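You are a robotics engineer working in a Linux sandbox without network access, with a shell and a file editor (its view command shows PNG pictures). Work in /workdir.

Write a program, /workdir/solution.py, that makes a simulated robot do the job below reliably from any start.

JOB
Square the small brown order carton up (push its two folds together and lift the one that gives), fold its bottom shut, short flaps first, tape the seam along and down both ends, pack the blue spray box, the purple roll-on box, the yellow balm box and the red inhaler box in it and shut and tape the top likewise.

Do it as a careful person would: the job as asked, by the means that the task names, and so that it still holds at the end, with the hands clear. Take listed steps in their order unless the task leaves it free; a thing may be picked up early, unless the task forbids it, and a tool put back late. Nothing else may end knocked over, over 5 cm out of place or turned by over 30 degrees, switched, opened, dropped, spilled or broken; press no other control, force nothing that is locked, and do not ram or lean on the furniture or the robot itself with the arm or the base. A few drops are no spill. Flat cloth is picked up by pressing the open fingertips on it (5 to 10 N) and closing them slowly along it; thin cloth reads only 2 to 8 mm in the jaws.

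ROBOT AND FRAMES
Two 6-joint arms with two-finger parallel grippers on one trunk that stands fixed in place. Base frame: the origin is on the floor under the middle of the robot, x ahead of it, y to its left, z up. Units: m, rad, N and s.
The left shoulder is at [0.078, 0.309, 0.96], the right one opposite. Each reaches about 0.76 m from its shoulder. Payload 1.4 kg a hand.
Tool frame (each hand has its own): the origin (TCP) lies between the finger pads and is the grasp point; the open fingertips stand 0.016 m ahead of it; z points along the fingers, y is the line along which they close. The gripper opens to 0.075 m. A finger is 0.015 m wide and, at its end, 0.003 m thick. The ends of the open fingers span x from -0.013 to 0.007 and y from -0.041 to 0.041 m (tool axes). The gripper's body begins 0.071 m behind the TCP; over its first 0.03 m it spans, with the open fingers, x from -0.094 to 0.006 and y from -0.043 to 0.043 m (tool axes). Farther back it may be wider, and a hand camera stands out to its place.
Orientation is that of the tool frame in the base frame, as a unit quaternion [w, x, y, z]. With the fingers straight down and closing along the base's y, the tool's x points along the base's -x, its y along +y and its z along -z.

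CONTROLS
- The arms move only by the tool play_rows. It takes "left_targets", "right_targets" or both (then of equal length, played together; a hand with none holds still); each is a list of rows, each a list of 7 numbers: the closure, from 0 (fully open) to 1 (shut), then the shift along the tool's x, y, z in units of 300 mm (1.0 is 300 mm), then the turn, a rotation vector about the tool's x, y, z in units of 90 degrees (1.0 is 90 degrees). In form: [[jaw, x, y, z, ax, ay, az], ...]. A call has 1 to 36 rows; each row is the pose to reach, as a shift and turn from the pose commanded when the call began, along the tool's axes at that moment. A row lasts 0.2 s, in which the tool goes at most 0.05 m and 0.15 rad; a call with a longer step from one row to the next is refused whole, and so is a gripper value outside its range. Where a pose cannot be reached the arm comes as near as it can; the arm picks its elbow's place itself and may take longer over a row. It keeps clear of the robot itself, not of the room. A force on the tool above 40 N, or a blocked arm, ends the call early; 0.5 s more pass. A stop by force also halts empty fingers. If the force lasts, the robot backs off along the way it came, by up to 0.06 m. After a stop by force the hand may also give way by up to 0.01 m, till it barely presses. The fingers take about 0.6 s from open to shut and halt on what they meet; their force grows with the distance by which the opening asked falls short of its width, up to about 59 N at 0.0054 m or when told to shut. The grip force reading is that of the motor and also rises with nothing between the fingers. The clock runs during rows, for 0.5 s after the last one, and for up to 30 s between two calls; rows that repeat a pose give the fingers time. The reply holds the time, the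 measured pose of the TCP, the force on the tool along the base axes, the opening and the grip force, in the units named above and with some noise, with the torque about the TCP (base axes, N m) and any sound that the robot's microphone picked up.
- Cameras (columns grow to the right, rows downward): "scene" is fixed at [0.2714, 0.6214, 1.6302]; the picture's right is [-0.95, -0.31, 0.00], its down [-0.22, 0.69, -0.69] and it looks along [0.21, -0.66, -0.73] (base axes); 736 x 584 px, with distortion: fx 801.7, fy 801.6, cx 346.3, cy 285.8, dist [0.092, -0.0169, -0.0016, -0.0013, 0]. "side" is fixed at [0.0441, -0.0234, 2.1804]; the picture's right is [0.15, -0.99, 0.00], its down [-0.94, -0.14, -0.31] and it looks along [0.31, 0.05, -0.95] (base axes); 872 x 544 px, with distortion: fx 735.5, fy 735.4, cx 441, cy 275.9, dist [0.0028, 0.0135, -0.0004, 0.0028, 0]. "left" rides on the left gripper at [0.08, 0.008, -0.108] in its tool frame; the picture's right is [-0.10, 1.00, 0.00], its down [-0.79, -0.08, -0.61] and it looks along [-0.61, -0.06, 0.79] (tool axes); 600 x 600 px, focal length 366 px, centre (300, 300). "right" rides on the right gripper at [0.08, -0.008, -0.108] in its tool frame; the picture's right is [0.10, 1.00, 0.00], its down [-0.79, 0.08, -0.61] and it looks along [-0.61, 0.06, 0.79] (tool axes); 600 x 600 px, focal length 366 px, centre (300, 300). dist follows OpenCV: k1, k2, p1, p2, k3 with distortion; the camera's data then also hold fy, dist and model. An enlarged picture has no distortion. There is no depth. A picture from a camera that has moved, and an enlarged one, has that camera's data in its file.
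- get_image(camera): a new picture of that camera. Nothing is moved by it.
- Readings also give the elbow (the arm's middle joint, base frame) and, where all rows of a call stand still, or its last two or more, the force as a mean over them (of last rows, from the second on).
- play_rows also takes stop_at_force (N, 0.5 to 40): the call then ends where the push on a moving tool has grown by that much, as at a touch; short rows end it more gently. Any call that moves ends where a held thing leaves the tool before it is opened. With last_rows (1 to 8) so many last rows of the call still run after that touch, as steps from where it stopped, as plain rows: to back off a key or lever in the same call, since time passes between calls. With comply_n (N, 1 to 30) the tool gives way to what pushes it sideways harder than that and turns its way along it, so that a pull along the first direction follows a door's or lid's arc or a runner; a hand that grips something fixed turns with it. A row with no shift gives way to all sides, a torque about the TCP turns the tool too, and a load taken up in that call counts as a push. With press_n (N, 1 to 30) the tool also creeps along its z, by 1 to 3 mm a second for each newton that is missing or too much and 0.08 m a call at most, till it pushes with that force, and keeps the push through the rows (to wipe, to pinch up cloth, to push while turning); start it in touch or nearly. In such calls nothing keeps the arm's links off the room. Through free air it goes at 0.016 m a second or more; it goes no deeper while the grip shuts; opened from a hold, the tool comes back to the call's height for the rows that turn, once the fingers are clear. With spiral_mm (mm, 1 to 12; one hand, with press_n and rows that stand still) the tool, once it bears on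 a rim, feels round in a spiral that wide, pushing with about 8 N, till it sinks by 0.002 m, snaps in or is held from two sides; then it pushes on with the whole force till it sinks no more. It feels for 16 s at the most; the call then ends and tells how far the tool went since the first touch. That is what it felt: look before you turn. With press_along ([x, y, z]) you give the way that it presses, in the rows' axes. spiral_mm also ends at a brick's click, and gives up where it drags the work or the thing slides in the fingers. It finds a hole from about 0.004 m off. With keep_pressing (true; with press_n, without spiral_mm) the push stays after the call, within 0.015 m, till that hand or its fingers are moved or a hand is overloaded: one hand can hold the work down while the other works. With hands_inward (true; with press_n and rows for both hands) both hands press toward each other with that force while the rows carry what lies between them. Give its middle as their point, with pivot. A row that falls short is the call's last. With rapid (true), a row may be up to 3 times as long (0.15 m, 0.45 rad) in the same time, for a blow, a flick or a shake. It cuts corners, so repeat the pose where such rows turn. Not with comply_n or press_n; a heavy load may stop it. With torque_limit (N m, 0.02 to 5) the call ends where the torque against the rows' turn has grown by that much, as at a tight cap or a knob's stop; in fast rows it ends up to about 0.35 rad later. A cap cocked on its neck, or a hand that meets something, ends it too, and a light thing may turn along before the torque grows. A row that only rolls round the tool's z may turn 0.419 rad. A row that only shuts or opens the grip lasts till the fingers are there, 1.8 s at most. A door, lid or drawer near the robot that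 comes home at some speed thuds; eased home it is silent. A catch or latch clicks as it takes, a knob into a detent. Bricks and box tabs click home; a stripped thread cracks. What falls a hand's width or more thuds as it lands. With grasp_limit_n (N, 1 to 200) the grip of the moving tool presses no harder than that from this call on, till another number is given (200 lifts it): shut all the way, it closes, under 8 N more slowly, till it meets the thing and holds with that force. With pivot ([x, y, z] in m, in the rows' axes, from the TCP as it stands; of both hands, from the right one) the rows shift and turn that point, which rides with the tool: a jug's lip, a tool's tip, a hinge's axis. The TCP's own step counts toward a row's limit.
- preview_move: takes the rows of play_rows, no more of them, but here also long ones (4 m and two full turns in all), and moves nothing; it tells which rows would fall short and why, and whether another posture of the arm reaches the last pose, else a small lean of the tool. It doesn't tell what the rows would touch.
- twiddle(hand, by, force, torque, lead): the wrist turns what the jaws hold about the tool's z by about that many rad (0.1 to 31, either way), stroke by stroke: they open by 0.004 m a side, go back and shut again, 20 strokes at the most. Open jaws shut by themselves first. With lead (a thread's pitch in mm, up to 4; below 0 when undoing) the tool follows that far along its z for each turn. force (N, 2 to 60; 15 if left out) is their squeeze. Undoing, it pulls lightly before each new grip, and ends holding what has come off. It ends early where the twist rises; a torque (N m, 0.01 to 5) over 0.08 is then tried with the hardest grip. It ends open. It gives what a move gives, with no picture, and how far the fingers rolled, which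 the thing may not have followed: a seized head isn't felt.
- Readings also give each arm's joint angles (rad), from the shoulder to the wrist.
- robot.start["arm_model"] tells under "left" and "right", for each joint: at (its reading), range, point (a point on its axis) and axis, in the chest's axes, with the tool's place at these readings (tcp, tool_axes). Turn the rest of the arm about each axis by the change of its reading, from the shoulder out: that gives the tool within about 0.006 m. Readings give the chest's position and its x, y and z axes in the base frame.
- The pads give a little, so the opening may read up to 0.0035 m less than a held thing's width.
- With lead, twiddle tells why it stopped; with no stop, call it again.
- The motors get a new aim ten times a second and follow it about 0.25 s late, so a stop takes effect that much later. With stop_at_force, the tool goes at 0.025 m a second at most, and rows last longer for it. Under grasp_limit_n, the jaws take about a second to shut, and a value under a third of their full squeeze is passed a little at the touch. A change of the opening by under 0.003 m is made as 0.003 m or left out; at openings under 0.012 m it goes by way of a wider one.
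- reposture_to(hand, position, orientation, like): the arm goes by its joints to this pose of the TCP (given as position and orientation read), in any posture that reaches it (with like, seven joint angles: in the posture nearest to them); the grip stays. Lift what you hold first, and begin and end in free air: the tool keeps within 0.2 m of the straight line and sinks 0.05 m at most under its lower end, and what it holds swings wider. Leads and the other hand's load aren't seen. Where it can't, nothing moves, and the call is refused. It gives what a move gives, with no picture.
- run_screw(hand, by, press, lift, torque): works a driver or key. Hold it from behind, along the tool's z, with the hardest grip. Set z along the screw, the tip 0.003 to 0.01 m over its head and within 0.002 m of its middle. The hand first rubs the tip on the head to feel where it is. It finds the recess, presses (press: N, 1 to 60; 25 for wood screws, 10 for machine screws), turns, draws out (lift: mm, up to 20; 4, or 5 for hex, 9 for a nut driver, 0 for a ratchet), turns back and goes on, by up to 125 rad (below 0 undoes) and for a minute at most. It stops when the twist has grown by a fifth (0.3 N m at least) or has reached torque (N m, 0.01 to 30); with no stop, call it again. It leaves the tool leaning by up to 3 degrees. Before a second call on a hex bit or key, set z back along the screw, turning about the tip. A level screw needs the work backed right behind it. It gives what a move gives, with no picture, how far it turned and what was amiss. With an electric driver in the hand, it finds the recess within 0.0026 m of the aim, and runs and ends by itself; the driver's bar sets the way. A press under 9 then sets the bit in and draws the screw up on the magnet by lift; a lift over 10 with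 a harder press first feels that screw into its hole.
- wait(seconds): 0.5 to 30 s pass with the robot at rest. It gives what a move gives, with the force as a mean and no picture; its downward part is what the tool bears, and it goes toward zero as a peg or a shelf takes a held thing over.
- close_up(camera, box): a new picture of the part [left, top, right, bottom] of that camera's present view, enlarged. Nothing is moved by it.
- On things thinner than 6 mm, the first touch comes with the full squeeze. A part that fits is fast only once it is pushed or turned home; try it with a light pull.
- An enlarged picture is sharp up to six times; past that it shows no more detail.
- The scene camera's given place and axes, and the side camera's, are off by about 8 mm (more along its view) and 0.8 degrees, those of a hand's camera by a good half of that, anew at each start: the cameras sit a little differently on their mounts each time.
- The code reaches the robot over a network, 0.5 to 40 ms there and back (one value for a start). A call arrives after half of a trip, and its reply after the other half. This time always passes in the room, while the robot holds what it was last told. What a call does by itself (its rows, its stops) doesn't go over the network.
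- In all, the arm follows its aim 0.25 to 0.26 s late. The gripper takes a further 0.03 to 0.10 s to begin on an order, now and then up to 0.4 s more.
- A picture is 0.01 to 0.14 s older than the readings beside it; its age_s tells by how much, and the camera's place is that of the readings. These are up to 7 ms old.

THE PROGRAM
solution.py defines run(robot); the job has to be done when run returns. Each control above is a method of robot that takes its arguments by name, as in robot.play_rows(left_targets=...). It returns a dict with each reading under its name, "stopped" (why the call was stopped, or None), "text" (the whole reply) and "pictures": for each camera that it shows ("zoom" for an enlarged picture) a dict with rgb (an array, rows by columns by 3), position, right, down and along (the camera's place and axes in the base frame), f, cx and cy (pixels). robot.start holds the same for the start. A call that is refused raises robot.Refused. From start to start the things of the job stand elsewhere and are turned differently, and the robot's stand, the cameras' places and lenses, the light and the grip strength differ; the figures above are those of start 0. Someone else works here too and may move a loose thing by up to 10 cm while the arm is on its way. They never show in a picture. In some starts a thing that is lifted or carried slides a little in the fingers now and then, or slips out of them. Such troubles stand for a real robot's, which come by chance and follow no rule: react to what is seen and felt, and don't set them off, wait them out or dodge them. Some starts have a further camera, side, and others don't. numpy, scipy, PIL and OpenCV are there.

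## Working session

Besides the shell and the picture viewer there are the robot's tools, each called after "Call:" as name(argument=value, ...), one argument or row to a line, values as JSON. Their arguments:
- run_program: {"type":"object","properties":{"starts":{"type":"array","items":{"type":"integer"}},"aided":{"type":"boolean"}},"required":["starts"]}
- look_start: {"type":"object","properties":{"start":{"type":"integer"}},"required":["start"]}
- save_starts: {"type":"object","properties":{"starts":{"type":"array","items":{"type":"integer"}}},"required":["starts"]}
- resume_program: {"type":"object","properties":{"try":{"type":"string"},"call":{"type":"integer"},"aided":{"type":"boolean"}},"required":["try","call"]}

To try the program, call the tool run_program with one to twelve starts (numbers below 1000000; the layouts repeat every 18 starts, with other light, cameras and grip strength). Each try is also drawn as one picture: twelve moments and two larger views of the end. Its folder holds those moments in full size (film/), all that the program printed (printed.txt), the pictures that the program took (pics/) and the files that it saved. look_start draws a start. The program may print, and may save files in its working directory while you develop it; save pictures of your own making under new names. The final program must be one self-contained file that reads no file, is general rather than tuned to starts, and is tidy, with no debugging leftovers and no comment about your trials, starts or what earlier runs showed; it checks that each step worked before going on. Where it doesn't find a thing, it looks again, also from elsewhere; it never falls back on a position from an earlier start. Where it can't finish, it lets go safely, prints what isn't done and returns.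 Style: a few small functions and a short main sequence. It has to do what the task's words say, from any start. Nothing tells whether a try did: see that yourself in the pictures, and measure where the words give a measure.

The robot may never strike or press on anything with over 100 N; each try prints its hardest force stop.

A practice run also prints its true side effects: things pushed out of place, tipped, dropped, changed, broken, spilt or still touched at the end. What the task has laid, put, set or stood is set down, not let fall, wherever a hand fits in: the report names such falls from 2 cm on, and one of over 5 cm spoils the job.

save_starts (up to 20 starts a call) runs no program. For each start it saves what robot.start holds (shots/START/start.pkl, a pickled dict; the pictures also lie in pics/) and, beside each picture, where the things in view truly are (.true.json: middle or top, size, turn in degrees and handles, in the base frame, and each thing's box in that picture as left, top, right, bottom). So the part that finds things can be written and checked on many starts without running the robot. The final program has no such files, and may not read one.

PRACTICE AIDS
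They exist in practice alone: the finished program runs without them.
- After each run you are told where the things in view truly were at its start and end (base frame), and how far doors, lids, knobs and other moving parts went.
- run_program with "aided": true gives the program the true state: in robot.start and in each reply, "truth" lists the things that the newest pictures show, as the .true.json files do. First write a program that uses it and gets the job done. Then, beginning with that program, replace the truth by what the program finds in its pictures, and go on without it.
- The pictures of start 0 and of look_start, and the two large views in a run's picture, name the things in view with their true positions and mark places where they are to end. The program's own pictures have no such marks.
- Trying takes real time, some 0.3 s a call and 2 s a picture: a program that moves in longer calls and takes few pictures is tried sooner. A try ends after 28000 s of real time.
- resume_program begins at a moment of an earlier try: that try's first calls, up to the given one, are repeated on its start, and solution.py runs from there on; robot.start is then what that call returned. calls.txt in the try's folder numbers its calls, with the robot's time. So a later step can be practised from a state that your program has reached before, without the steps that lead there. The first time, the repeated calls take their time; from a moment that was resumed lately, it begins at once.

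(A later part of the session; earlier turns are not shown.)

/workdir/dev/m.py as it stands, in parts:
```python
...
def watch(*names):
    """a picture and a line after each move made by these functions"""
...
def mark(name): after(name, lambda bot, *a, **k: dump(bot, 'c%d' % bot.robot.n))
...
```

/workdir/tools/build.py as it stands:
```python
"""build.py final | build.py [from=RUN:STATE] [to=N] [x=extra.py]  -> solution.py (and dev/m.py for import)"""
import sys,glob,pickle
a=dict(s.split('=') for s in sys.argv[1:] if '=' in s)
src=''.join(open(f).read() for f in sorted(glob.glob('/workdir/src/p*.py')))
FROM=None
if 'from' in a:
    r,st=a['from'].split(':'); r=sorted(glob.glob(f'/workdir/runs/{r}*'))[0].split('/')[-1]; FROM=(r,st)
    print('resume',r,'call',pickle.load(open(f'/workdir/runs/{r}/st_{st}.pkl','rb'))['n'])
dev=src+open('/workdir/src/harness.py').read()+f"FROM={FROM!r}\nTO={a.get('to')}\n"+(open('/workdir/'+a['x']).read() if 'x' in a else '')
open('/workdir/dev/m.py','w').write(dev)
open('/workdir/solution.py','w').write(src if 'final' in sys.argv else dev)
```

```bash
cd /workdir; python3 tools/build.py from=091_start9:10 to=12 x=x/b.py; cat src/p2_arm.py
```

```text
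resume 091_start9 call 671
# ---------------------------------------------------------------------------- the arms

JOINT_LOW = np.array([-2.583, -1.536, 0.035, -1.536, 0.035, -2.059])
JOINT_HIGH = np.array([3.019, 2.059, 3.054, 1.536, 3.106, 2.059])
STIFFNESS = np.array([80, 80, 80, 10, 10, 10])
FRICTION = np.array([0.006, 0.020, 0.017, 0.013, 0.013, 0.013])    # angle by which a joint trails
DROOP = np.array([0, 0.002, 0.004, 0, 0, 0])
BACKLASH = np.radians([0.09, 0.09, 0.03, 0.17, 0.22, 0.25])
JOINT_NOISE = np.radians([0.1, 0.12, 0.12, 0.2, 0.2, 0.2])
CAMERAS = ('left', 'right', 'scene', 'side')
# how far off may be each arm's joints, foot and camera mount, and then each fixed camera
ERROR_SPREAD = np.r_[np.tile([8, 14, 8, 35, 20, 45, 8, 3, 4, 12, 12, 1, 5, 5, 5, 7, 7, 7], 2),
                     np.tile([9, 9, 9, 14, 14, 14], 2)] / 1000
UPPER_ARM, FOREARM, WRIST = 0.264, np.array([0.245, 0, 0.06]), 0.0741
FLANGE_TO_TOOL = pose([0.1662, 0, -0.044], turn(Y, 90))
OPEN = 0.075
TIP = 0.016 * Z
TRUNK = blocks((pose([0.04, 0, 0.821]), (0.26, 0.88, 0.082)), (pose([-0.03, 0, 1.3]), (0.08, 0.08, 1)),
               (pose([0.06, 0.3, 0.92]), (0.11, 0.11, 0.11)),
               (pose([0.06, -0.3, 0.92]), (0.11, 0.11, 0.11)))
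LINK_BALLS = (chain([0, 0, 0.12, 0.042], [0, 0, UPPER_ARM, 0.042], 4),
              chain([0.03, 0, 0.05, 0.04], [0.23, 0, 0.06, 0.034], 7),
              np.array([[0, 0, 0, 0.04], [0.05, 0, 0.03, 0.04], [0.074, 0, 0.07, 0.038]]),
              chain([-0.015, 0, 0, 0.038], [0.015, 0, 0, 0.038], 2))


def hand_balls(opening):
    balls = [chain([-0.044, 0, -0.11, 0.035], [-0.044, 0, -0.14, 0.035], 2),
             chain([0, 0, -0.112, 0.015], [0.06, 0, -0.112, 0.013], 4), [[0.082, 0, -0.112, 0.02]]]
    for side in (-1, 1):
        near, far = side * (opening / 2 + 0.002), side * (opening / 2 + 0.012)
        balls += [chain([0, near, 0.012, 0.005], [-0.006, far, -0.055, 0.013], 6),
                  chain([-0.016, near, -0.003, 0.006], [-0.082, far, -0.06, 0.013], 5),
                  chain([-0.075, side * 0.028, -0.086, 0.021], [-0.012, side * 0.028, -0.086, 0.021], 3)]
    return np.concatenate(balls)


def tip_at(point, R, offset=TIP):
    """The tool pose that puts the fingertips, or another point of the tool, at point."""
    return pose(point - R @ offset, R)


def meeting_point(inward):
    """The point of the shut fingertips that meets a surface, given the way into it in the tool's axes."""
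    return np.array([-0.001, 0, 0.016]) + [0.007, 0.003, 0] * np.clip(5 * inward, -1, 1)


def takes_hold(inward):
    """Whether the fingers' ends meet that surface; their edges and backs would slide on it."""
    roots = np.array([[x, y, -0.05] for x in (0.006, -0.094) for y in (-0.024, 0.024)]) - meeting_point(inward)
    return (roots @ inward).max() < -0.018 and 0.9 * inward[0] + 0.45 * abs(inward[1]) - inward[2] < -0.15


def hinge(axis, angle, offset):
    T = np.zeros(np.shape(angle) + (4, 4))
    i, j = (axis + 1) % 3, (axis + 2) % 3
    T[..., axis, axis] = T[..., 3, 3] = 1
    T[..., i, i] = T[..., j, j] = np.cos(angle)
    T[..., j, i], T[..., i, j] = np.sin(angle), -np.sin(angle)
    T[..., :3, 3] = offset
    return T


class Arm:
    """An arm's geometry, calibration and present orders. Joints and poses are the true ones."""

    def __init__(self, bot, name):
        self.bot, self.name = bot, name
        self.side = 1 if name == 'right' else -1
        self.shoulder = np.array([0.06, -0.3 * self.side, 0.96])
        self.opening, self.cargo, self.offsets = OPEN, np.zeros((0, 4)), np.zeros(6)
        self.weight = (np.zeros(3), TIP)
        self.restart()
        self.lens = inverse(self.command) @ View(bot.readings['pictures'][name]).stated
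        self.calibrate(np.zeros(18))

    def calibrate(self, errors):
        """Errors of the six joints, of the arm's foot and of the camera's mount."""
        self.aim, self.offsets = self.aim + errors[:6] - self.offsets, errors[:6]
        self.foot, self.mount = self.fixtures(errors)

    def fixtures(self, errors):
        return nudged(pose(self.shoulder), errors[6:12]) @ pose(-self.shoulder), nudged(self.lens, errors[12:])

    def restart(self):
        """Takes the place where the arm is as the one it was told."""
        position, (w, x, y, z) = self.reading('position'), self.reading('orientation')
        self.command = pose(position, Rotation.from_quat([x, y, z, w]).as_matrix())
        self.lead, self.trim, self.push = np.zeros(6), np.zeros(6), (np.zeros(3), TIP)
        self.aim = self.joints

    def confirm(self):
        """Tells the robot that same place outright, since rows only say how to go on from the last one."""
        position, orientation, like = (self.reading(what).tolist() for what in ('position', 'orientation', 'joint angles'))
        with contextlib.suppress(self.bot.robot.Refused):
            self.bot.readings = self.bot.robot.reposture_to(hand=self.name, position=position, orientation=orientation, like=like)

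    def reading(self, what):
        return np.array(self.bot.readings[self.name + '_' + what])

    @property
    def encoders(self):
        return np.delete(self.reading('joint angles'), 2) - BACKLASH * self.lead / FRICTION

    @property
    def joints(self):
        return self.encoders + self.offsets

    @property
    def place(self):
        return self.tool(self.joints)

    @property
    def busy(self):
        return self.push[0].any() or self.weight[0].any()

    @property
    def goal(self):
        return self.tool(self.aim)

    def links(self, q):
        q = np.moveaxis(np.asarray(q), -1, 0)
        upper = hinge(2, self.side * q[0], self.shoulder) @ hinge(1, q[1], 0.02 * X)
        fore = upper @ hinge(1, q[2] - np.pi / 2, UPPER_ARM * Z)
        wrist = fore @ hinge(1, q[3], FOREARM)
        flange = wrist @ hinge(2, self.side * (np.pi / 2 - q[4]), WRIST * X)
        return upper, fore, wrist, flange, flange @ hinge(0, self.side * q[5], 0) @ FLANGE_TO_TOOL

    def tool(self, q):
        return self.foot @ self.links(q)[-1]

    def solve(self, T):
        """The joints for one pose or many, and how far they are from their limits."""
        F = inverse(self.foot) @ np.asarray(T) @ inverse(FLANGE_TO_TOOL)
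        x, y, z = np.moveaxis(F[..., :3, 3] - self.shoulder, -1, 0)
        azimuth = np.arctan2(y, x)
        M = hinge(2, -azimuth, 0) @ F
        pitch, roll = np.arctan2(-M[..., 2, 0], M[..., 0, 0]), np.arctan2(-M[..., 1, 2], M[..., 1, 1])
        out, up = np.hypot(x, y) - 0.02 - WRIST * np.cos(pitch), z + WRIST * np.sin(pitch)
        a, b, span = UPPER_ARM, np.linalg.norm(FOREARM), np.hypot(out, up)
        bend = np.arccos(np.clip((span ** 2 - a * a - b * b) / (2 * a * b), -1, 1))
        lift = np.arctan2(out, up) - np.arctan2(b * np.sin(bend), a + b * np.cos(bend))
        elbow = bend + np.arctan2(FOREARM[2], FOREARM[0])
        q = np.stack([self.side * azimuth, lift, elbow, wrap(pitch - lift - elbow + np.pi / 2, 2 * np.pi),
                      np.pi / 2 - self.side * np.arcsin(np.clip(M[..., 1, 0], -1, 1)), self.side * roll], -1)
        room = np.minimum(q - self.offsets - JOINT_LOW, JOINT_HIGH - q + self.offsets).min(-1)
        return q, np.minimum(room, (a + b - span - 0.003) * 10)

    def jacobian(self, q):
        T = self.tool(q + np.r_[np.zeros((1, 6)), 1e-5 * np.eye(6)])
        spin = T[1:, :3, :3] @ T[0, :3, :3].T
        return np.c_[T[1:, :3, 3] - T[0, :3, 3], spin[:, [2, 0, 1], [1, 2, 0]]].T / 1e-5

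    def balls(self, q, opening=None):
        hand = np.r_[hand_balls(self.opening if opening is None else opening), self.cargo]
        parts = [np.concatenate([local[:, :3] @ F[..., :3, :3].swapaxes(-1, -2) + F[..., None, :3, 3],
                                 np.broadcast_to(local[:, 3:], F.shape[:-2] + (len(local), 1))], -1)
                 for local, F in zip(LINK_BALLS + (hand,), self.foot @ np.array(self.links(q)))]
        return np.concatenate(parts, -2)

    def clearance(self, q, ignore=(), opening=None, alone=False, touch=None):
        """The gap to the nearest thing not named in ignore; the fingers' ends may meet the shape touch."""
        balls = self.balls(q, opening)
        shapes = [shape for name, shape in self.bot.obstacles.items() if name not in ignore]
        gap = gap_to_shape(balls, joined(shapes + [TRUNK]))
        upper_arm = np.stack([balls[..., 0, :] + k * (balls[..., 1, :] - balls[..., 0, :]) for k in range(-2, 3)], -2)
        gap = np.minimum(gap, gap_to_balls(balls[..., 16:, :], upper_arm) - 0.025)
        if touch is not None:
            gap = np.minimum(gap, gap_to_shape(balls[..., balls.reshape(-1, *balls.shape[-2:])[0, :, 3] > 0.009, :], touch))
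        other = self.bot.left if self.side > 0 else self.bot.right
        return gap if alone else np.minimum(gap, gap_to_balls(balls, other.balls(other.joints)))

    def rate(self, options, alone=True, **how):
        """For each series of poses its least gap, or a tenth of its joints' room; 0.02 is plenty."""
        q, room = self.solve(options)
        scores = np.minimum(room.min(1) / 10, 0.02)
        good = np.flatnonzero(scores > 0)
        for part in np.array_split(good, len(good) // 100 + 1) if len(good) else ():
            scores[part] = np.minimum(scores[part], self.clearance(q[part], alone=alone, **how).min(1))
        return scores

    def choose(self, options, costs=0, **how):
        """The series of poses that has enough room and costs least."""
        options = np.array(options)
        scores = self.rate(options, **how)
        best = (np.minimum(scores, 0.012) - costs - (scores < 0)).argmax()
        check(scores[best] >= 0, 'the %s arm has no room for its work' % self.name)
        return options[best]

    def raised(self, T, height):
        """T lifted, and leaned outward as far as the wrist needs it."""
        T = shifted(T, height * Z)
        axis = np.cross(T[:3, 3] - self.shoulder, Z)
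        options = np.array([turned(T, axis, angle, T[:3, 3]) for angle in range(0, 45, 2)])
        return options[np.minimum(self.solve(options)[1], 0.06).argmax()]

    def order(self, q):
        """The pose to command for the joints q, with friction and loads allowed for."""
        self.lead = np.clip(self.lead + 4 * (q - self.aim), -FRICTION, FRICTION)
        self.aim, R, J = q, self.tool(q)[:3, :3], self.jacobian(q)
        wrench = sum(np.r_[force, np.cross(R @ point, force)] for force, point in (self.weight, self.push))
        strain = self.trim + J.T @ wrench / STIFFNESS
        # an order that lies too far beyond the hand for its force would count as a blocked arm
        strain /= max(1, (np.linalg.norm(J[:3] @ strain) - 0.0033 * np.linalg.norm(wrench[:3])) / 0.052)
        told = q - self.offsets + self.lead * (1 + BACKLASH / FRICTION) - DROOP + strain
        told[2] = max(told[2], 0.32)
        return self.links(np.clip(told, JOINT_LOW + 0.005, JOINT_HIGH - 0.005))[-1]

    def correct(self, ignore=()):
        """Adds what the arm is short of its goal to its orders, except along the ways that it pushes."""
        J = self.jacobian(self.aim)
        miss = J @ (self.aim - self.joints)
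        swing = np.cross(miss[3:], self.goal[:3, :3] @ self.push[1])
        for direction in ignore:
            miss[:3] -= ((miss[:3] + swing) @ direction) * direction
        short = np.linalg.solve(J, miss)
        short[np.abs(short) < 0.002] = 0
        back = short * self.lead < 0
        self.trim += np.where(back, 0.4, 0.8) * short
        self.trim *= min(1, 0.05 / max(np.linalg.norm(J[:3] @ self.trim), 1e-9))
        self.lead = np.where(back, np.sign(short) * FRICTION * 0.8, self.lead)
        return np.linalg.norm(miss[:3] + swing)

    def move(self, *poses, **how):
        self.bot.move({self: poses}, **how)

    def move_by(self, shift, **how):
        self.move(shifted(self.goal, shift), **how)

    def settle(self, **how):
        self.bot.settle(self, **how)

    def press(self, force, *poses, point=TIP, **how):
        """Builds up a push on point of the tool, while it goes through the poses."""
        self.bot.move({self: poses}, pushes={self: (force, point)}, **how)

    def bear(self, grip, balls, middle, weight):
        """Takes on a load; grip is the tool's pose in the frame in which its balls and middle are given."""
        self.grip, self.cargo = grip, np.c_[at(inverse(grip), balls[:, :3]), balls[:, 3]]
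        self.weight = (weight * Z, at(inverse(grip), middle))

    def set_jaws(self, opening, **how):
        self.opening = opening
        self.bot.send({self: [self.command]}, **how)

    def travel(self, T, opening=None, ignore=()):
        """Goes to T by a way round all known things."""
        goal, room = self.solve(T)
        check(room > -0.01, 'the %s arm cannot reach a pose' % self.name)
        self.opening = self.opening if opening is None else opening
        self.trim, self.push = np.zeros(6), (np.zeros(3), TIP)
        orders = []
        for q in route(lambda q: self.clearance(q, ignore), self.aim, goal):
            count = int(np.abs(q - self.aim).max() / 0.1) + 1
            orders += [self.order(step) for step in np.linspace(self.aim, q, count + 1)[1:]]
        self.bot.send({self: orders})


def route(clearance, start, goal, margin=0.025):
    """Waypoints in joint space from start to goal, by way of up to two random postures."""
    ends = np.array([start, goal])
    tight = clearance(ends) - 0.003

    def free(a, b):
        q = np.linspace(a, b, int(np.abs(b - a).max() / 0.04) + 2)
        needed = (tight + 0.06 * np.abs(q[:, None] - ends).max(-1)).min(-1)
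        return (clearance(q) > np.minimum(needed, margin)).all()

    def length(*path):
        return np.linalg.norm(np.diff([start, *path, goal], axis=0) * [2, 2, 2, 1, 1, 0.5], axis=1).sum()

    if free(start, goal):
        return [goal]
    random = np.random.default_rng(0)
    for spread in (0.15, 0.25, 0.35, 0.5, 0.5, 0.7):
        vias = start + random.uniform(-0.2, 1.2, (80, 1)).clip(0, 1) * (goal - start)
        vias = np.clip(vias + random.normal(0, spread, vias.shape), JOINT_LOW + 0.15, JOINT_HIGH - 0.15)
        vias = sorted(vias[(clearance(vias) > margin) & (vias[:, 2] > 0.5)], key=length)
        firsts, lasts = [], []
        for q in vias:
            ways = free(start, q), free(q, goal)
            if all(ways):
                return [q, goal]
            firsts += [q] * int(ways[0])
            lasts += [q] * int(ways[1])
        for a, b in sorted(itertools.product(firsts, lasts), key=lambda pair: length(*pair))[:60]:
            if free(a, b):
                return [a, b, goal]
    raise Trouble('there is no free way for an arm')


class Bot:
    """Both arms, the cameras and what is known of the things around."""

    def __init__(self, robot):
        self.robot, self.readings = robot, robot.start
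        self.arms = self.left, self.right = Arm(self, 'left'), Arm(self, 'right')
        self.obstacles, self.places, self.heard = {}, {}, []
        self.errors, self.root = np.zeros(len(ERROR_SPREAD)), np.diag(ERROR_SPREAD)
        self.fixed = {name: View(picture, name) for name, picture in robot.start['pictures'].items()
                      if name in CAMERAS[2:]}
        self.tints, self.flat, self.squeezes = {}, {}, {}
        self.lying, self.upright, self.packed = True, False, []

    def send(self, orders, **options):
        """Plays commanded poses, given as equally long lists by arm."""
        paths = {arm: [arm.command] for arm in orders}
        for poses in zip(*orders.values()):
            count = int(max(steps_between(paths[arm][-1], T, 0.048, 8.3) for arm, T in zip(orders, poses))) + 1
            for arm, T in zip(orders, poses):
                paths[arm] += line(paths[arm][-1], T, count)
        for first in range(1, len(next(iter(paths.values()))), 36):
            rows = {}
            for arm, path in paths.items():
                local = inverse(arm.command) @ np.array(path[first:first + 36])
                rows[arm.name + '_targets'] = [
                    [1 - arm.opening / OPEN] + (T[:3, 3] / 0.3).tolist()
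                    + (rotation_vector(T) / (np.pi / 2)).tolist() for T in local]
                arm.command = path[first:first + 36][-1]
            self.take(self.robot.play_rows(**rows, **options))

    def take(self, reply):
        self.readings = reply
        self.heard += [text for text in reply['text'].splitlines() if text.startswith('heard')]
        if reply['stopped'] or 'out of reach' in reply['text']:
            for arm in self.arms:
                arm.restart()
                arm.confirm()
            raise Trouble('a move ended early: %s' % (reply['stopped'] or 'out of reach'))

    def wait(self, seconds):
        self.take(self.robot.wait(seconds=seconds))

    def move(self, paths, step=0.025, angle=6, pushes=None, opening=None):
        """Moves hands together in straight lines through their poses; pushes grow on the way."""
        legs = max(1, *map(len, paths.values()))
        stops = {arm: ([arm.goal, *poses] + [(arm.goal, *poses)[-1]] * legs)[:legs + 1]
                 for arm, poses in paths.items()}
        counts = [int(max(steps_between(T[k], T[k + 1], step, angle) for T in stops.values())) + (3 if pushes else 1)
                  for k in range(legs)]
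        plans = {arm: arm.solve(sum((line(T[k], T[k + 1], counts[k]) for k in range(legs)), []))
                 for arm, T in stops.items()}
        for arm, (_, room) in plans.items():
            check(room.min() > -0.04, 'the %s arm cannot follow a path' % arm.name)
        orders = {arm: [] for arm in plans}
        for arm, (joints, _) in plans.items():
            force, point = (pushes or {}).get(arm, arm.push)
            arm.opening = arm.opening if opening is None else opening
            for q, present in zip(joints, np.linspace(arm.push[0], force, len(joints) + 1)[1:]):
                arm.push = (present, point)
                orders[arm].append(arm.order(q))
        self.send(orders)

    def settle(self, *arms, ignore=(), rounds=3, tolerance=0.0015):
        for _ in range(rounds):
            before = [(arm.lead, arm.trim.copy()) for arm in arms]
            if max([arm.correct(ignore) for arm in arms]) < tolerance:
                for arm, (lead, trim) in zip(arms, before):
                    arm.lead, arm.trim = lead, trim
                return
            self.send({arm: [arm.order(arm.aim)] for arm in arms})

    def eye(self, view, errors):
        """Where the camera of a view was, given the errors of arms and cameras."""
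        k = CAMERAS.index(view.camera)
        if view.camera in self.fixed:
            whole = self.fixed[view.camera].stated
            return nudged(whole, errors[24 + 6 * k:][:6]) @ inverse(whole) @ view.stated
        arm, own = self.arms[k], errors[18 * k:][:18]
        foot, mount = arm.fixtures(own)
        return foot @ arm.links(view.encoders + own[:6])[-1] @ mount

    def learn(self, shift, covariance):
        """Improves the calibration; both are given in units of its present doubt."""
        self.errors = self.errors + self.root @ shift
        self.root = self.root @ np.linalg.cholesky(covariance)
        for k, arm in enumerate(self.arms):
            arm.calibrate(self.errors[18 * k:][:18])
        for view in self.fixed.values():
            view.place = self.eye(view, self.errors)

    def view(self, picture, camera):
        view, k = View(picture, camera, self.tints.get(camera, 1)), CAMERAS.index(camera)
        view.encoders = self.arms[k].encoders if k < 2 else None
        view.place = self.eye(view, self.errors)
        view.rates = np.column_stack([difference(view.place, self.eye(view, self.errors + step)) / 1e-5
                                      for step in 1e-5 * np.eye(len(self.errors))])
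        shake = view.rates[:, 18 * k:][:, :6] * JOINT_NOISE if k < 2 else np.zeros((6, 6))
        view.noise = np.linalg.cholesky(shake @ shake.T + 0.0004 ** 2 * np.eye(6))
        balls = np.concatenate([arm.balls(arm.joints)[:-len(arm.cargo) or None] for arm in self.arms])
        view.blockers = np.c_[at(inverse(view.place), balls[:, :3]), balls[:, 3]]
        return view

    def look(self, arm):
        return self.view(self.robot.get_image(camera=arm.name)['pictures'][arm.name], arm.name)

    def look_fixed(self, target=None, radius=0.2):
        """Views of the fixed cameras, enlarged around target if there is one."""
        views = []
        for name, whole in self.fixed.items():
            if target is None:
                picture = self.robot.get_image(camera=name)['pictures'][name]
            else:
                size = np.array(whole.rgb.shape[1::-1])
                reach = radius * whole.focus[0] / np.linalg.norm(whole.place[:3, 3] - target)
                half = size / 2 * np.clip(2 * reach / size[1], 1 / 6, 0.99)
                middle = np.clip(whole.project(target), half, size - half)
                box = np.r_[middle - half, middle + half].astype(int).tolist()
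                picture = self.robot.close_up(camera=name, box=box)['pictures']['zoom']
            views.append(self.view(picture, name))
        return views
```

Call:
resume_program(
  try="091_start9",
  call=671,
  aided=true,
)

```text
start 9: the program ran to its end; ended at 1227 s after 265 calls; force stops 0; side effects: none; picture: runs/095_start9/film.png
truly, at the start (base frame, m): small brown order carton middle [0.42, -0.299, 0.742], turned -81.0 degrees; blue spray box middle [0.293, 0.153, 0.757], turned 174.0 degrees; small brown order carton inside top [0.374, -0.307, 0.818], turned -81.0 degrees; purple roll-on box middle [0.425, 0.077, 0.757], turned 27.0 degrees; yellow balm box middle [0.375, -0.021, 0.781], turned 0.0 degrees; red inhaler box middle [0.44, -0.103, 0.757], turned 162.0 degrees; small brown order carton left bottom flap middle [0.33, -0.289, 0.748], turned to 0.0 degrees (shut 90.0, open 0.0); small brown order carton front bottom flap middle [0.33, -0.314, 0.742], turned to 0.0 degrees (shut 90.0, open 0.0); small brown order carton left wall middle [0.416, -0.275, 0.748], turned to 2.0 degrees (shut 90.0, open 0.0); small brown order carton left top flap middle [0.502, -0.261, 0.748], turned to 0.0 degrees (shut 90.0, open 0.0); small brown order carton back bottom flap middle [0.354, -0.462, 0.751], turned to 0.0 degrees (shut 90.0, open 0.0); small brown order carton front top flap middle [0.51, -0.285, 0.742], turned to 0.0 degrees (shut 90.0, open 0.0); brown gift tray middle [0.5, 0.35, 0.755], turned -90.0 degrees; small brown order carton back wall middle [0.444, -0.447, 0.751], turned to 178.0 degrees (shut 90.0, open 0.0); small brown order carton right bottom flap middle [0.362, -0.486, 0.744], turned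 to -0.0 degrees (shut 90.0, open 0.0); small brown order carton right wall middle [0.448, -0.472, 0.744], turned to 2.0 degrees (shut 90.0, open 0.0)
truly, at the end (base frame, m): small brown order carton middle [0.459, -0.123, 0.795], turned -51.0 degrees; blue spray box middle [0.352, -0.115, 0.788], turned 38.0 degrees; small brown order carton inside top [0.399, -0.171, 0.748], turned -51.0 degrees; purple roll-on box middle [0.445, -0.226, 0.788], turned 39.0 degrees; yellow balm box middle [0.418, -0.192, 0.788], turned 37.0 degrees; red inhaler box middle [0.382, -0.146, 0.788], turned 39.0 degrees; small brown order carton back top flap middle [0.337, -0.216, 0.886], turned to 1.0 degrees (shut 90.0, open 0.0); small brown order carton right top flap middle [0.462, -0.249, 0.882], turned to -0.2 degrees (shut 90.0, open 0.0); small brown order carton front top flap middle [0.459, -0.122, 0.886], turned to -1.0 degrees (shut 90.0, open 0.0); small brown order carton left top flap middle [0.334, -0.09, 0.882], turned to 0.0 degrees (shut 90.0, open 0.0); small brown order carton back wall middle [0.337, -0.217, 0.795], turned to 88.9 degrees (shut 90.0, open 0.0); small brown order carton right wall middle [0.461, -0.249, 0.795], turned to 91.1 degrees (shut 90.0, open 0.0); small brown order carton left wall middle [0.334, -0.09, 0.795], turned to 91.1 degrees (shut 90.0, open 0.0); small brown order carton right bottom flap middle [0.438, -0.219, 0.745], turned to 89.7 degrees (shut 90.0, open 0.0); small brown order carton back bottom flap middle [0.367, -0.193, 0.742], turned to 90.0 degrees (shut 90.0, open 0.0); small brown order carton front bottom flap middle [0.429, -0.147, 0.742], turned to 90.0 degrees (shut 90.0, open 0.0)
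truly, parts that move: small brown order carton left bottom flap turns from 90 (shut) to 0 (open) degrees: 0 at the start, 0 to 89.9 on the way, 89.7 at the end; small brown order carton front bottom flap turns from 90 (shut) to 0 (open) degrees: 0 at the start, 0 to 90.2 on the way, 90 at the end; small brown order carton left wall turns from 90 (shut) to 0 (open) degrees: 2 at the start, 2 to 91.1 on the way, 91.1 at the end; small brown order carton left top flap turns from 90 (shut) to 0 (open) degrees: 0 at the start, 0 to 0 on the way, 0 at the end; small brown order carton back bottom flap turns from 90 (shut) to 0 (open) degrees: 0 at the start, 0 to 90.2 on the way, 90 at the end; small brown order carton front top flap turns from 90 (shut) to 0 (open) degrees: 0 at the start, -1.9 to 1.5 on the way, -1 at the end; small brown order carton back wall turns from 90 (shut) to 0 (open) degrees: 178 at the start, 88.9 to 178 on the way, 88.9 at the end; small brown order carton right bottom flap turns from 90 (shut) to 0 (open) degrees: -0 at the start, -0 to 89.9 on the way, 89.7 at the end
ld 89 [-1. -0.  1. -0.] err [-4.  0. -0.]  90 bbf90 fbf90 lw91 rbf90 rw91 q 0.78 [156, 156, 213]
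795 L93 e[4 0 -1] c[-3 -2 0] b[69 -1 0] y-1 t180 p[-49 -9 190] y0 t176
799 L95 e[0 2 1] c[-3 -2 0] b[69 -1 0] y-1 t180 p[-46 -2 19] y-1 t170
801 L96 e[-2 2 -0] c[-3 -2 0] b[69 -1 0] y-1 t180 p[-72 -2 13] y-1 t169
804 L98 e[1 0 2] c[-3 -2 0] b[69 -1 0] y-1 t180 p[-70 -3 4] y0 t170
806 L0 e[0 -1 2] c[-3 -2 0] b[69 -1 0] y-1 t180 p[-70 -3 4] y0 t170
809 L2 e[-1 -1 -2] c[-3 -2 0] b[69 -1 0] y-1 t180 p[-76 -4 0] y0 t180
811 L3 e[-3 -3 -0] c[-3 -2 0] b[69 -1 0] y-1 t180 p[-76 -4 0] y0 t180
== state c811 call 811 t=1096
  834 carry_box right red [  0.343  -0.451 -53.05 ]  14s
  851 carton [  0.395  -0.17  128.702] fold 89 [-1. -0.  1. -0.] err [-3.  0. -0.]  90 bbf90 lbf90 lw91 rbf90 rw91 q 0.78 [148, 183, 230]
856 L93 e[1 1 2] c[-2 -2 0] b[70 -1 0] y-1 t180 p[-75 -4 0] y0 t180 r[5 -5 192] y0 t177
860 L95 e[0 1 -0] c[-2 -2 0] b[70 -1 0] y-1 t180 p[-75 -4 0] y0 t180 r[3 -3 15] y1 t179
862 L96 e[1 1 -2] c[-2 -2 0] b[70 -1 0] y-1 t180 p[-75 -4 0] y0 t180 r[27 -3 10] y0 t179
865 L98 e[0 0 3] c[-2 -2 0] b[70 -1 0] y-1 t180 p[-75 -4 0] y0 t180 r[27 -4 3] y-1 t179
867 L0 e[0 0 1] c[-2 -2 0] b[70 -1 0] y-1 t180 p[-75 -4 0] y0 t180 r[27 -4 2] y-1 t178
870 L2 e[-1 -1 -2] c[-2 -2 0] b[70 -1 0] y-1 t180 p[-75 -4 0] y0 t180 r[27 -5 0] y0 t180
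872 L3 e[-2 -2 -3] c[-2 -2 0] b[70 -1 0] y-1 t180 p[-75 -4 0] y0 t180 r[27 -5 0] y0 t180
== state c872 call 872 t=1160
  897 carry_box right yellow [  0.304  -0.389 -45.178]  15s
  914 carton [  0.395  -0.17  128.642] fold 89 [-1. -0.  1. -0.] err [-3.  0. -0.]  90 bbf90 fbf90 lw91 rbf90 rw91 q 0.79 [161, 178, 162]
919 L93 e[2 1 -2] c[-2 -2 0] b[69 -1 0] y-1 t180 p[-75 -4 0] y0 t180 y[-22 -4 189] y-1 t1 r[26 -5 0] y0 t180
924 L95 e[-1 2 2] c[-2 -2 0] b[69 -1 0] y-1 t180 p[-75 -4 0] y0 t180 y[-27 -2 19] y-1 t1 r[26 -5 0] y0 t180
926 L96 e[-2 2 0] c[-2 -2 0] b[69 -1 0] y-1 t180 p[-75 -4 0] y0 t180 y[-33 -2 14] y-1 t1 r[26 -5 0] y0 t180
929 L98 e[0 -1 2] c[-2 -2 0] b[69 -1 0] y-1 t180 p[-75 -4 0] y0 t180 y[-33 -5 4] y-2 t1 r[26 -5 0] y0 t180
931 L0 e[0 0 -1] c[-2 -2 0] b[69 -1 0] y-1 t180 p[-75 -4 0] y0 t180 y[-31 -3 1] y-2 t1 r[26 -5 0] y0 t180
934 L2 e[-1 -3 0] c[-2 -2 0] b[69 -1 0] y-1 t180 p[-75 -4 0] y0 t180 y[-32 -4 0] y-2 t0 r[26 -5 0] y0 t180
936 L3 e[-3 -5 0] c[-2 -2 0] b[69 -1 0] y-1 t180 p[-75 -4 0] y0 t180 y[-32 -4 0] y-2 t0 r[26 -5 0] y0 t180
== state c936 call 936 t=1227
done 11 pack the boxes real 174s
== state 12 call 936 t=1227
```

```bash
cd /workdir; cat > x/c.py <<'E'
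watch('fold_short_flaps','roll_long_flap','press_far_flap','press_near_flap')
mark('take_gun')
E
python3 tools/build.py from=095_start9:12 x=x/c.py; cat src/p5_boxes.py
```

```text
resume 095_start9 call 936
# ---------------------------------------------------------------------------- sliding, clamping, carrying

TABLE_FRICTION = 0.27
TURN_RATE = {'carton': 200, 'box': 330}    # degrees that a flat thing follows for each metre that it slides


def table_spot(bot, x, y, heading):
    return spot_of(bot.table @ pose([x, y, 0], turn(Z, heading)))


def in_table(bot, spot):
    return spot_of(inverse(bot.table) @ on_table(spot))


def near_spot(a, b, distance, angle):
    return np.linalg.norm(a[:2] - b[:2]) < distance and abs(wrap(a[2] - b[2], 180)) < angle


def footing(bot, spots, size, ignore):
    """For a rectangle at each spot, the gap to other things and how far its middle is on the table."""
    spots = np.asarray(spots)
    u, v = (np.linspace(-side / 2, side / 2, int(side / 0.02) + 2) for side in size[:2])
    rim = np.array([(a, b, 0.005, 1) for a in u for b in v if a in u[[0, -1]] or b in v[[0, len(v) // 2, -1]]])
    frames = hinge(2, np.radians(spots[..., 2]), spots * [1, 1, 0] + TABLE * Z)
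    gap = gap_to_shape(rim @ frames.swapaxes(-1, -2) * [1, 1, 1, 0], others_than(bot, *ignore))
    middle = at(inverse(bot.table), frames[..., :3, 3])[..., :2] - [bot.table_size[0] / 2, 0]
    return gap, (bot.table_size / 2 - np.abs(middle)).min(-1)


def stroke(start, goal, via=None):
    """Spots along a way on the table, turning evenly with the distance."""
    corners = np.array([start[:2]] + ([] if via is None else [via]) + [goal[:2]])
    along = np.r_[0, np.cumsum(np.linalg.norm(np.diff(corners, axis=0), axis=1) + 1e-6)]
    return np.c_[corners, start[2] + wrap(goal[2] - start[2], 180) * along / along[-1]], along[-1]


def can_slide(bot, name, size, spots):
    """Whether the way keeps off other things and on the table, or gets no worse than it begins."""
    fine = np.concatenate([np.linspace(a, b, 7) for a, b in zip(spots, spots[1:])])
    gap, inside = footing(bot, fine, size, (name,))
    return gap.min() > min(gap[0] - 0.002, 0.006) and inside.min() > min(inside[0] - 0.002, 0.045)


def free_ways(bot, name, size, goal):
    """Ways to slide a thing to goal, with a detour where it has to turn much; the best come first."""
    start = bot.places[name]
    needed = abs(wrap(goal[2] - start[2], 180)) / TURN_RATE['carton' if name == 'carton' else 'box']
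    vias = [(start + goal)[:2] / 2 + r * way(a)[:2] for r in (0.03, 0.05, 0.07, 0.1) for a in range(0, 360, 30)]
    ways = sorted((stroke(start, goal, via) for via in [None] + vias), key=lambda w: max(w[1], 3 * needed - 2 * w[1]))
    return (spots for spots, _ in ways[:40 if name == 'carton' else 12] if can_slide(bot, name, size, spots))


def slide_grip(arm, name, size, spots):
    """The best way to press open fingertips on a flat thing all along spots, in its top's frame."""
    if name == 'carton':
        points, swings = [np.array([x, y, 0]) for x in (0, -0.07, 0.07) for y in (0, -0.04)], range(0, 360, 30)
    else:
        points, swings = [0 * X, 0.02 * X, -0.02 * X], [a + b for a in (0, 180) for b in (0, 20, -20, 40, -40, 55, -55)]
    choices = list(itertools.product(points, swings, (0, 12, -12, 24, -24, 36, -36, -48)))
    grips = np.array([tip_at(point, facing(swing, 90 - lean)) for point, swing, lean in choices])
    tops = np.array([on_table(spot, size[2]) for spot in spots])
    scores = arm.rate(tops @ grips[:, None], ignore=(name, 'table'), opening=0.07,
                      touch=joined([bot_table(arm), block_on_table(spots[0], size)]))
    best = (scores - [0.02 * np.linalg.norm(point) + 5e-5 * abs(lean) for point, _, lean in choices]).argmax()
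    return grips[best] if scores[best] > 0.006 else None


def bot_table(arm):
    return arm.bot.obstacles['table']


def slide(arm, name, size, spots, grip, force=11):
    """Drags a flat thing through spots with the fingertips, which are above the first."""
    poses = [on_table(spot, size[2]) @ grip for spot in spots]
    arm.move(shifted(poses[0], 0.008 * Z))
    arm.settle()
    arm.press(-force * Z, poses[0], step=0.004)
    for a, b, T in zip(spots, spots[1:], poses[1:]):
        arm.press(-force * Z + TABLE_FRICTION * force * unit(np.r_[(b - a)[:2], 1e-9]))
        arm.move(T, step=0.012, angle=4)
    arm.press(0 * Z)
    arm.move(arm.raised(poses[-1], 0.03), arm.raised(poses[-1], 0.09))
    del arm.bot.obstacles[name]


def hover(arm, T, opening, height=0.09):
    """Brings a hand above T, and the other one out of its way."""
    rest(*[other for other in arm.bot.arms if other is not arm and not other.busy])
    arm.travel(arm.raised(T, height), opening)


def track_flat_carton(bot, *arms):
    spot = bot.places['carton']
    middle = np.r_[spot[:2], TABLE]
    views = [bot.look(arm) for arm in arms] + bot.look_fixed(middle, 0.3)
    fit = Fit(bot, lying_carton, spot, [0.02, 0.02, 8], views, ('brown',), 0.03, others_than(bot, 'carton'))
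    if fit.quality < 0.55 or fit.support < 80 or (fit.doubt > [0.002, 0.002, 1]).any():
        views.append(look_at(bot.right, middle, distances=(0.3, 0.45), slopes=(50, 85)))
        fit.x = find_flat_carton(bot, views)
    put_flat_carton(bot, fit.x)


def slide_carton(bot, goal, distance, angle):
    """Brings the flat carton near a spot, stroke by stroke."""
    arm = bot.right
    for _ in range(8):
        start = bot.places['carton']
        if near_spot(start, goal, distance, angle):
            return
        grips = ((spots, slide_grip(arm, 'carton', FLAT_CARTON, spots))
                 for spots in free_ways(bot, 'carton', FLAT_CARTON, goal))
        spots, grip = next((found for found in grips if found[1] is not None), (None, None))
        check(grip is not None, 'there is no way to slide the carton')
        hover(arm, on_table(start, FLAT_CARTON[2]) @ grip, 0.07, 0.15)
        track_flat_carton(bot, arm)
        if near_spot(bot.places['carton'], start, 0.01, 3):
            hover(arm, on_table(start, FLAT_CARTON[2]) @ grip, 0.07, 0.06)
            slide(arm, 'carton', FLAT_CARTON, spots, grip)
            put_flat_carton(bot, spots[-1])
            arm.move(arm.raised(arm.goal, 0.08))
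            track_flat_carton(bot, arm)
    check(near_spot(bot.places['carton'], goal, 2 * distance, 2 * angle), 'the carton does not follow the hand')


def shift_carton_aside(bot):
    """Makes room in the middle of the table by sliding the carton toward the tape gun."""
    spots = np.array([table_spot(bot, 0.105, y, -90) for y in np.arange(-0.25, 0.1, 0.005)])
    gap, _ = footing(bot, spots, FLAT_CARTON, ('carton',) + BOXES)
    slide_carton(bot, spots[(gap > 0.02).argmax()], 0.015, 5)


class Clamp:
    """Both hands' shut fingertips on the two ends of a thing's x axis, which rolls between them.

    frames are the thing's poses along the way and rolls how far it has rolled at each. The
    hands' paths have one more pose at either end, gap outside the thing.
    """

    def __init__(self, bot, name, shape, contact, frames, rolls, gap):
        self.bot, self.frames, self.paths, self.score = bot, np.array([frames[0], *frames, frames[-1]]), {}, 1
        toward_left = 1 if frames[0][1, 0] > 0 else -1
        for arm in bot.arms:
            tools, costs = clamp_tools(-arm.side * toward_left, tuple(contact), tuple(rolls), gap)
            options = self.frames @ tools
            scores = arm.rate(options, ignore=(name,), opening=0, touch=moved(shape, self.frames[:, None, None]))
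            best = (np.minimum(scores, 0.012) - costs - (scores < 0.004)).argmax()
            self.paths[arm], self.score = options[best], min(self.score, min(scores[best], 0.012) - costs[best] / 2)
            if scores[best] < 0.004:
                self.score = -1
                return

    def hover(self, height):
        for arm, path in self.paths.items():
            arm.travel(arm.raised(path[0], height), 0)

    def squeeze(self, index, force, lift=0, **how):
        """Pushes toward the other hand's tips, since the soft arms would else slip past each other."""
        left, right = self.bot.arms
        axis = self.frames[index][:3, :3] @ self.frames[index - 1][:3, :3].T @ unit(at(right.place, TIP) - at(left.place, TIP))
        self.bot.move({arm: [path[index]] for arm, path in self.paths.items()}, **how,
                      pushes={arm: (lift / 2 * Z - force * arm.side * axis, TIP) for arm in self.paths})

    def play(self, force, weight):
        last = len(self.frames) - 2
        self.bot.move({arm: path[:1] for arm, path in self.paths.items()}, step=0.015)
        self.bot.settle(*self.paths)
        self.bot.move({arm: line(path[0], path[1], 6)[4:5] for arm, path in self.paths.items()}, step=0.004)
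        for index in range(1, last + 1):
            self.squeeze(index, force, weight * (1 < index < last), step=0.008 if index > 1 else 0.003, angle=4)
        self.squeeze(last, 0, step=0.003)
        self.bot.move({arm: [path[-1], arm.raised(path[-1], 0.06)] for arm, path in self.paths.items()}, step=0.015)


@functools.cache
def clamp_tools(sign, contact, rolls, gap):
    """Ways to hold a tool against an end, in the thing's frames, and what speaks against each."""
    tools, costs = [], []
    points = [(contact + outside * X) * [sign, 1, 1] for outside in (gap, *[0] * len(rolls), gap)]
    for lean, spin in itertools.product((35, 45, 57), (-135, -110, -90, -60, -30, 0, 30, 60, 90, 110, 135, 180)):
        R = facing(90 + 90 * sign, 90 - lean, spin)
        if takes_hold(-sign * R[0]):
            tip = meeting_point(-sign * R[0])
            for follow, start in itertools.product((1, 0.7, 0.4), range(-75, 46, 15)):
                tools.append([tip_at(point, turn(X, start + (follow - 1) * roll) @ R, tip)
                              for point, roll in zip(points, (rolls[0], *rolls, rolls[-1]))])
                costs.append(0.008 * (1 - follow) + 1e-4 * abs(lean - 45))
    return np.array(tools), np.array(costs)


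def stood_up(spots):
    """Where flat boxes come to stand when they are rolled to their right."""
    return spots + (BOX[1] + BOX[2]) / 2 * way(spots[..., 2] - 90)


def room_to_stand(bot, colour, spots):
    gap, inside = footing(bot, stood_up(spots), BOX, (colour,))
    return (gap > 0.006) & (inside > 0.04)


def tumbling(bot, colour, spot):
    """The better of the two ways to stand a flat box on a long side: the clamp and where it ends."""
    found, size, rolls = [], box_size(True), (0, 15, 35, 55, 75, 90)
    spots = np.array([spot, spot + [0, 0, 180]])
    for spot in spots[room_to_stand(bot, colour, spots)]:
        start = on_table(spot, size[2] / 2)
        frames = [shifted(turned(start, start[:3, 0], roll, at(start, -size / 2 * [0, 1, 1])), 0.003 * (0 < roll < 90) * Z)
                  for roll in rolls]
        found.append((Clamp(bot, colour, blocks((np.eye(4), size)), (size[0] / 2, 0.022, -0.002), frames, rolls, 0.012), stood_up(spot)))
    return max(found, key=lambda way_up: way_up[0].score, default=(None, None))


def tumble(bot, colour):
    start = bot.places[colour]
    tumbling(bot, colour, start)[0].hover(0.1)
    track_box(bot, colour, *bot.arms)
    if not (bot.flat[colour] and near_spot(bot.places[colour], start, 0.01, 6)):
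        return
    clamp, end = tumbling(bot, colour, bot.places[colour])
    check(clamp and clamp.score > 0, 'the %s box cannot be stood up where it is' % colour)
    clamp.hover(0.06)
    clamp.play(next(bot.squeezes.setdefault(colour, itertools.cycle((6.5, 8, 9.5, 5)))), 1.5)
    put_box(bot, colour, end, False)
    track_box(bot, colour, *bot.arms)


def slide_box(bot, arm, colour, spots, grip):
    size = box_size(True)
    hover(arm, on_table(spots[0], size[2]) @ grip, 0.07)
    track_box(bot, colour, arm)
    if bot.flat[colour] and near_spot(bot.places[colour], spots[0], 0.006, 5):
        hover(arm, on_table(spots[0], size[2]) @ grip, 0.07, 0.06)
        slide(arm, colour, size, spots, grip)
        put_box(bot, colour, spots[-1], True)
        track_box(bot, colour, arm)


def slide_to_tumble(bot, colour, wanted):
    """A short slide to where a flat box can be stood up well, as the details for slide_box."""
    start, size = bot.places[colour], box_size(True)
    goals = np.array([table_spot(bot, x, y, 0)[:2].tolist() + [heading] for x in np.arange(0.05, 0.3, 0.02)
                      for y in np.arange(-0.1, 0.32, 0.02) for heading in range(30, 151, 15)])
    length = np.maximum(np.linalg.norm((goals - start)[:, :2], axis=1), np.abs(wrap(goals[:, 2] - start[2], 180)) / TURN_RATE['box'])
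    goals = goals[np.argsort(0.4 * length + np.linalg.norm(goals[:, :2] - [0.38, -0.02], axis=1) + np.abs(goals[:, 2] - 90) / 500)]
    gap, _ = footing(bot, goals, size + [0.04, 0, 0], (colour,))
    goals = goals[(gap > 0.006) & np.any([room_to_stand(bot, colour, goals + [0, 0, flip]) for flip in (0, 180)], 0)]
    ways = (next(free_ways(bot, colour, size, goal), None) for goal in goals[:150])
    for spots in itertools.islice((spots for spots in ways if spots is not None), 12):
        clamp, _ = tumbling(bot, colour, spots[-1])
        for arm in bot.arms if clamp and clamp.score > wanted else ():
            grip = slide_grip(arm, colour, size, spots)
            if grip is not None:
                return arm, colour, spots, grip


def slide_apart(bot, colour):
    """A slide that takes a flat box farther from its neighbours, as the details for slide_box."""
    start, size = bot.places[colour], box_size(True)
    goals = np.array([start + length * way(heading) for length in (0.03, 0.06, 0.1) for heading in range(0, 360, 20)])
    gap, _ = footing(bot, np.r_[goals, [start]], size, (colour,))
    for k in np.argsort(-gap):
        spots = stroke(start, goals[k % len(goals)])[0]
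        for arm in bot.arms if gap[k] > gap[-1] + 0.012 and can_slide(bot, colour, size, spots) else ():
            grip = slide_grip(arm, colour, size, spots)
            if grip is not None:
                return arm, colour, spots, grip


BOX_LOAD = np.array(list(itertools.product((-0.05, -0.017, 0.017, 0.05), [0], (0.018, 0.041, 0.064), [0.02]))), BOX[2] / 2 * Z, 1.2


def box_grips(choices, depth):
    return np.array([tip_at([offset * np.cos(np.radians(flip)), 0, BOX[2] - depth], facing(flip, 90 - lean))
                     for flip, offset, lean in choices])


def carry_grip(arm, colour, *spots):
    """The best grip on a standing box that serves at all spots: its score, pose and opening."""
    choices = list(itertools.product((0, 180), (0, -0.02, 0.02), (0, 10, -10, 20, 30, 40, 48)))
    grips, found = box_grips(choices, 0.03), []
    options = np.array([on_table(spot, lift) for spot in spots for lift in (0, 0.04)]) @ grips[:, None]
    costs = np.array([0.05 * abs(offset) + 4e-5 * abs(lean) for _, offset, lean in choices])
    for opening in (0.06, 0.048):
        scores = np.minimum(arm.rate(options, ignore=(colour,), opening=opening), 0.008)
        best = (scores - costs - (scores < 0.001)).argmax()
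        found.append((scores[best], grips[best], opening))
    return max(found, key=lambda grip: grip[0] + grip[2] / 4)


def pick_box(bot, arm, colour, grip, opening, lift):
    """Grips and lifts a standing box; false if it is not where it was."""
    start = bot.places[colour]
    hover(arm, on_table(start) @ grip, opening)
    track_box(bot, colour, arm)
    if bot.flat[colour] or not near_spot(bot.places[colour], start, 0.01, 6):
        return False
    T = on_table(np.r_[bot.places[colour][:2], start[2] + wrap(bot.places[colour][2] - start[2], 180)]) @ grip
    arm.travel(arm.raised(T, 0.045), ignore=(colour,))
    arm.settle()
    arm.move(T, step=0.008)
    arm.settle(rounds=1)
    arm.set_jaws(0, grasp_limit_n=30)
    arm.opening = 0
    check(abs(arm.reading('opening') - 0.034) < 0.005, 'the %s box was not gripped' % colour)
    del bot.obstacles[colour]
    arm.bear(grip, *BOX_LOAD)
    arm.move(arm.raised(T, 0.03), arm.raised(T, lift), step=0.015)
    return True


def gauge(arm, shape, colours, *arms):
    """Looks how a thing, whose shape is given in its own frame, sits in the fingers; gives the true grip."""
    bot, T = arm.bot, arm.place

    def placed(x):
        return T @ nudged(np.eye(4), x) @ inverse(arm.grip)

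    views = [bot.look(other) for other in (arm, *arms)] + bot.look_fixed(at(T, arm.weight[1]), 0.22)
    fit = Fit(bot, lambda x: moved(shape, placed(x)), np.zeros(6), [0.008, 0.002, 0.005, 0.02, 0.1, 0.02], views, colours, 0.015,
              others_than(bot))
    check(fit.support > 40, 'what the %s hand holds is not clearly seen' % arm.name)
    return inverse(placed(fit.x)) @ T


def let_go(arm, opening):
    arm.weight, arm.cargo = (0 * Z, TIP), arm.cargo[:0]
    arm.move()
    arm.set_jaws(opening)


def carry_box(bot, arm, colour, goal, grip, opening):
    if not pick_box(bot, arm, colour, grip, opening, 0.1):
        return
    T = on_table(goal) @ grip
    arm.travel(arm.raised(T, 0.1))
    arm.move(arm.raised(T, 0.03), shifted(T, 0.01 * Z), step=0.015)
    arm.settle()
    arm.move(shifted(T, -0.002 * Z), step=0.003)
    let_go(arm, opening)
    put_box(bot, colour, goal, False)
    arm.move(arm.raised(T, 0.04), arm.raised(T, 0.09), step=0.015)
    track_box(bot, colour, arm)


def carry_to_any(bot, arm, colour, goals, then=None, margin=0.025):
    """The first goal to which the arm can carry a box, and from which then could take it."""
    start = bot.places[colour]
    if carry_grip(arm, colour, start)[0] < 0.001:
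        return None
    gap, inside = footing(bot, goals, BOX, (colour,))
    for spot in np.array(goals)[(gap > margin) & (inside > 0.05)][:40]:
        if then is None or carry_grip(then, colour, spot)[0] > 0.007:
            for goal in (spot, spot + [0, 0, 180]):
                score, grip, opening = carry_grip(arm, colour, start, goal)
                if score > 0.001:
                    return arm, colour, goal, grip, opening


def store_depth(bot):
    """How far in on the table the boxes wait to be packed."""
    return np.clip(at(inverse(bot.table), bot.right.shoulder)[0] + 0.58, 0.345, 0.415)


def stored(bot, colour):
    x, y, _ = in_table(bot, bot.places[colour])
    return not bot.flat[colour] and x > store_depth(bot) - 0.03 and y < 0.03


def next_box_move(bot, colours):
    """What to do next to get one of these boxes standing at the back of the table."""
    store = [table_spot(bot, store_depth(bot) + x, y, 0) for x in (0, 0.025) for y in np.arange(-0.24, 0.01, 0.01)]
    middle = [table_spot(bot, x, y, heading) for x in np.arange(0.08, 0.26, 0.03)
              for y in np.arange(-0.1, 0.4, 0.03) for heading in (0, 30, -30)]
    middle.sort(key=lambda spot: np.linalg.norm(spot[:2] - [0.37, -0.02]))
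    colours = sorted(colours, key=lambda colour: bot.places[colour][1])
    standing, flat = [c for c in colours if not bot.flat[c]], [c for c in colours if bot.flat[c]]
    for colour in standing:
        yield carry_box, carry_to_any(bot, bot.right, colour, store, margin=0.03)
    for colour in standing:
        yield carry_box, carry_to_any(bot, bot.left, colour, middle, bot.right)
    for wanted in (0.007, 0.002):
        for colour in flat:
            clamp, _ = tumbling(bot, colour, bot.places[colour])
            yield tumble, clamp and clamp.score > wanted - 0.002 and (colour,)
        for colour in flat:
            yield slide_box, slide_to_tumble(bot, colour, wanted)
    for colour in flat[::-1]:
        yield slide_box, slide_apart(bot, colour)


def store_boxes(bot):
    """Stands all boxes up at the back of the table, out of the carton's way."""
    for _ in range(30):
        colours = [colour for colour in BOXES if not stored(bot, colour)]
        if not colours:
            return
        action, details = next((move for move in next_box_move(bot, colours) if move[1]), (None, None))
        check(action, 'there is no way to move the boxes')
        action(bot, *details)
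    raise Trouble('the boxes could not be stood aside')
```

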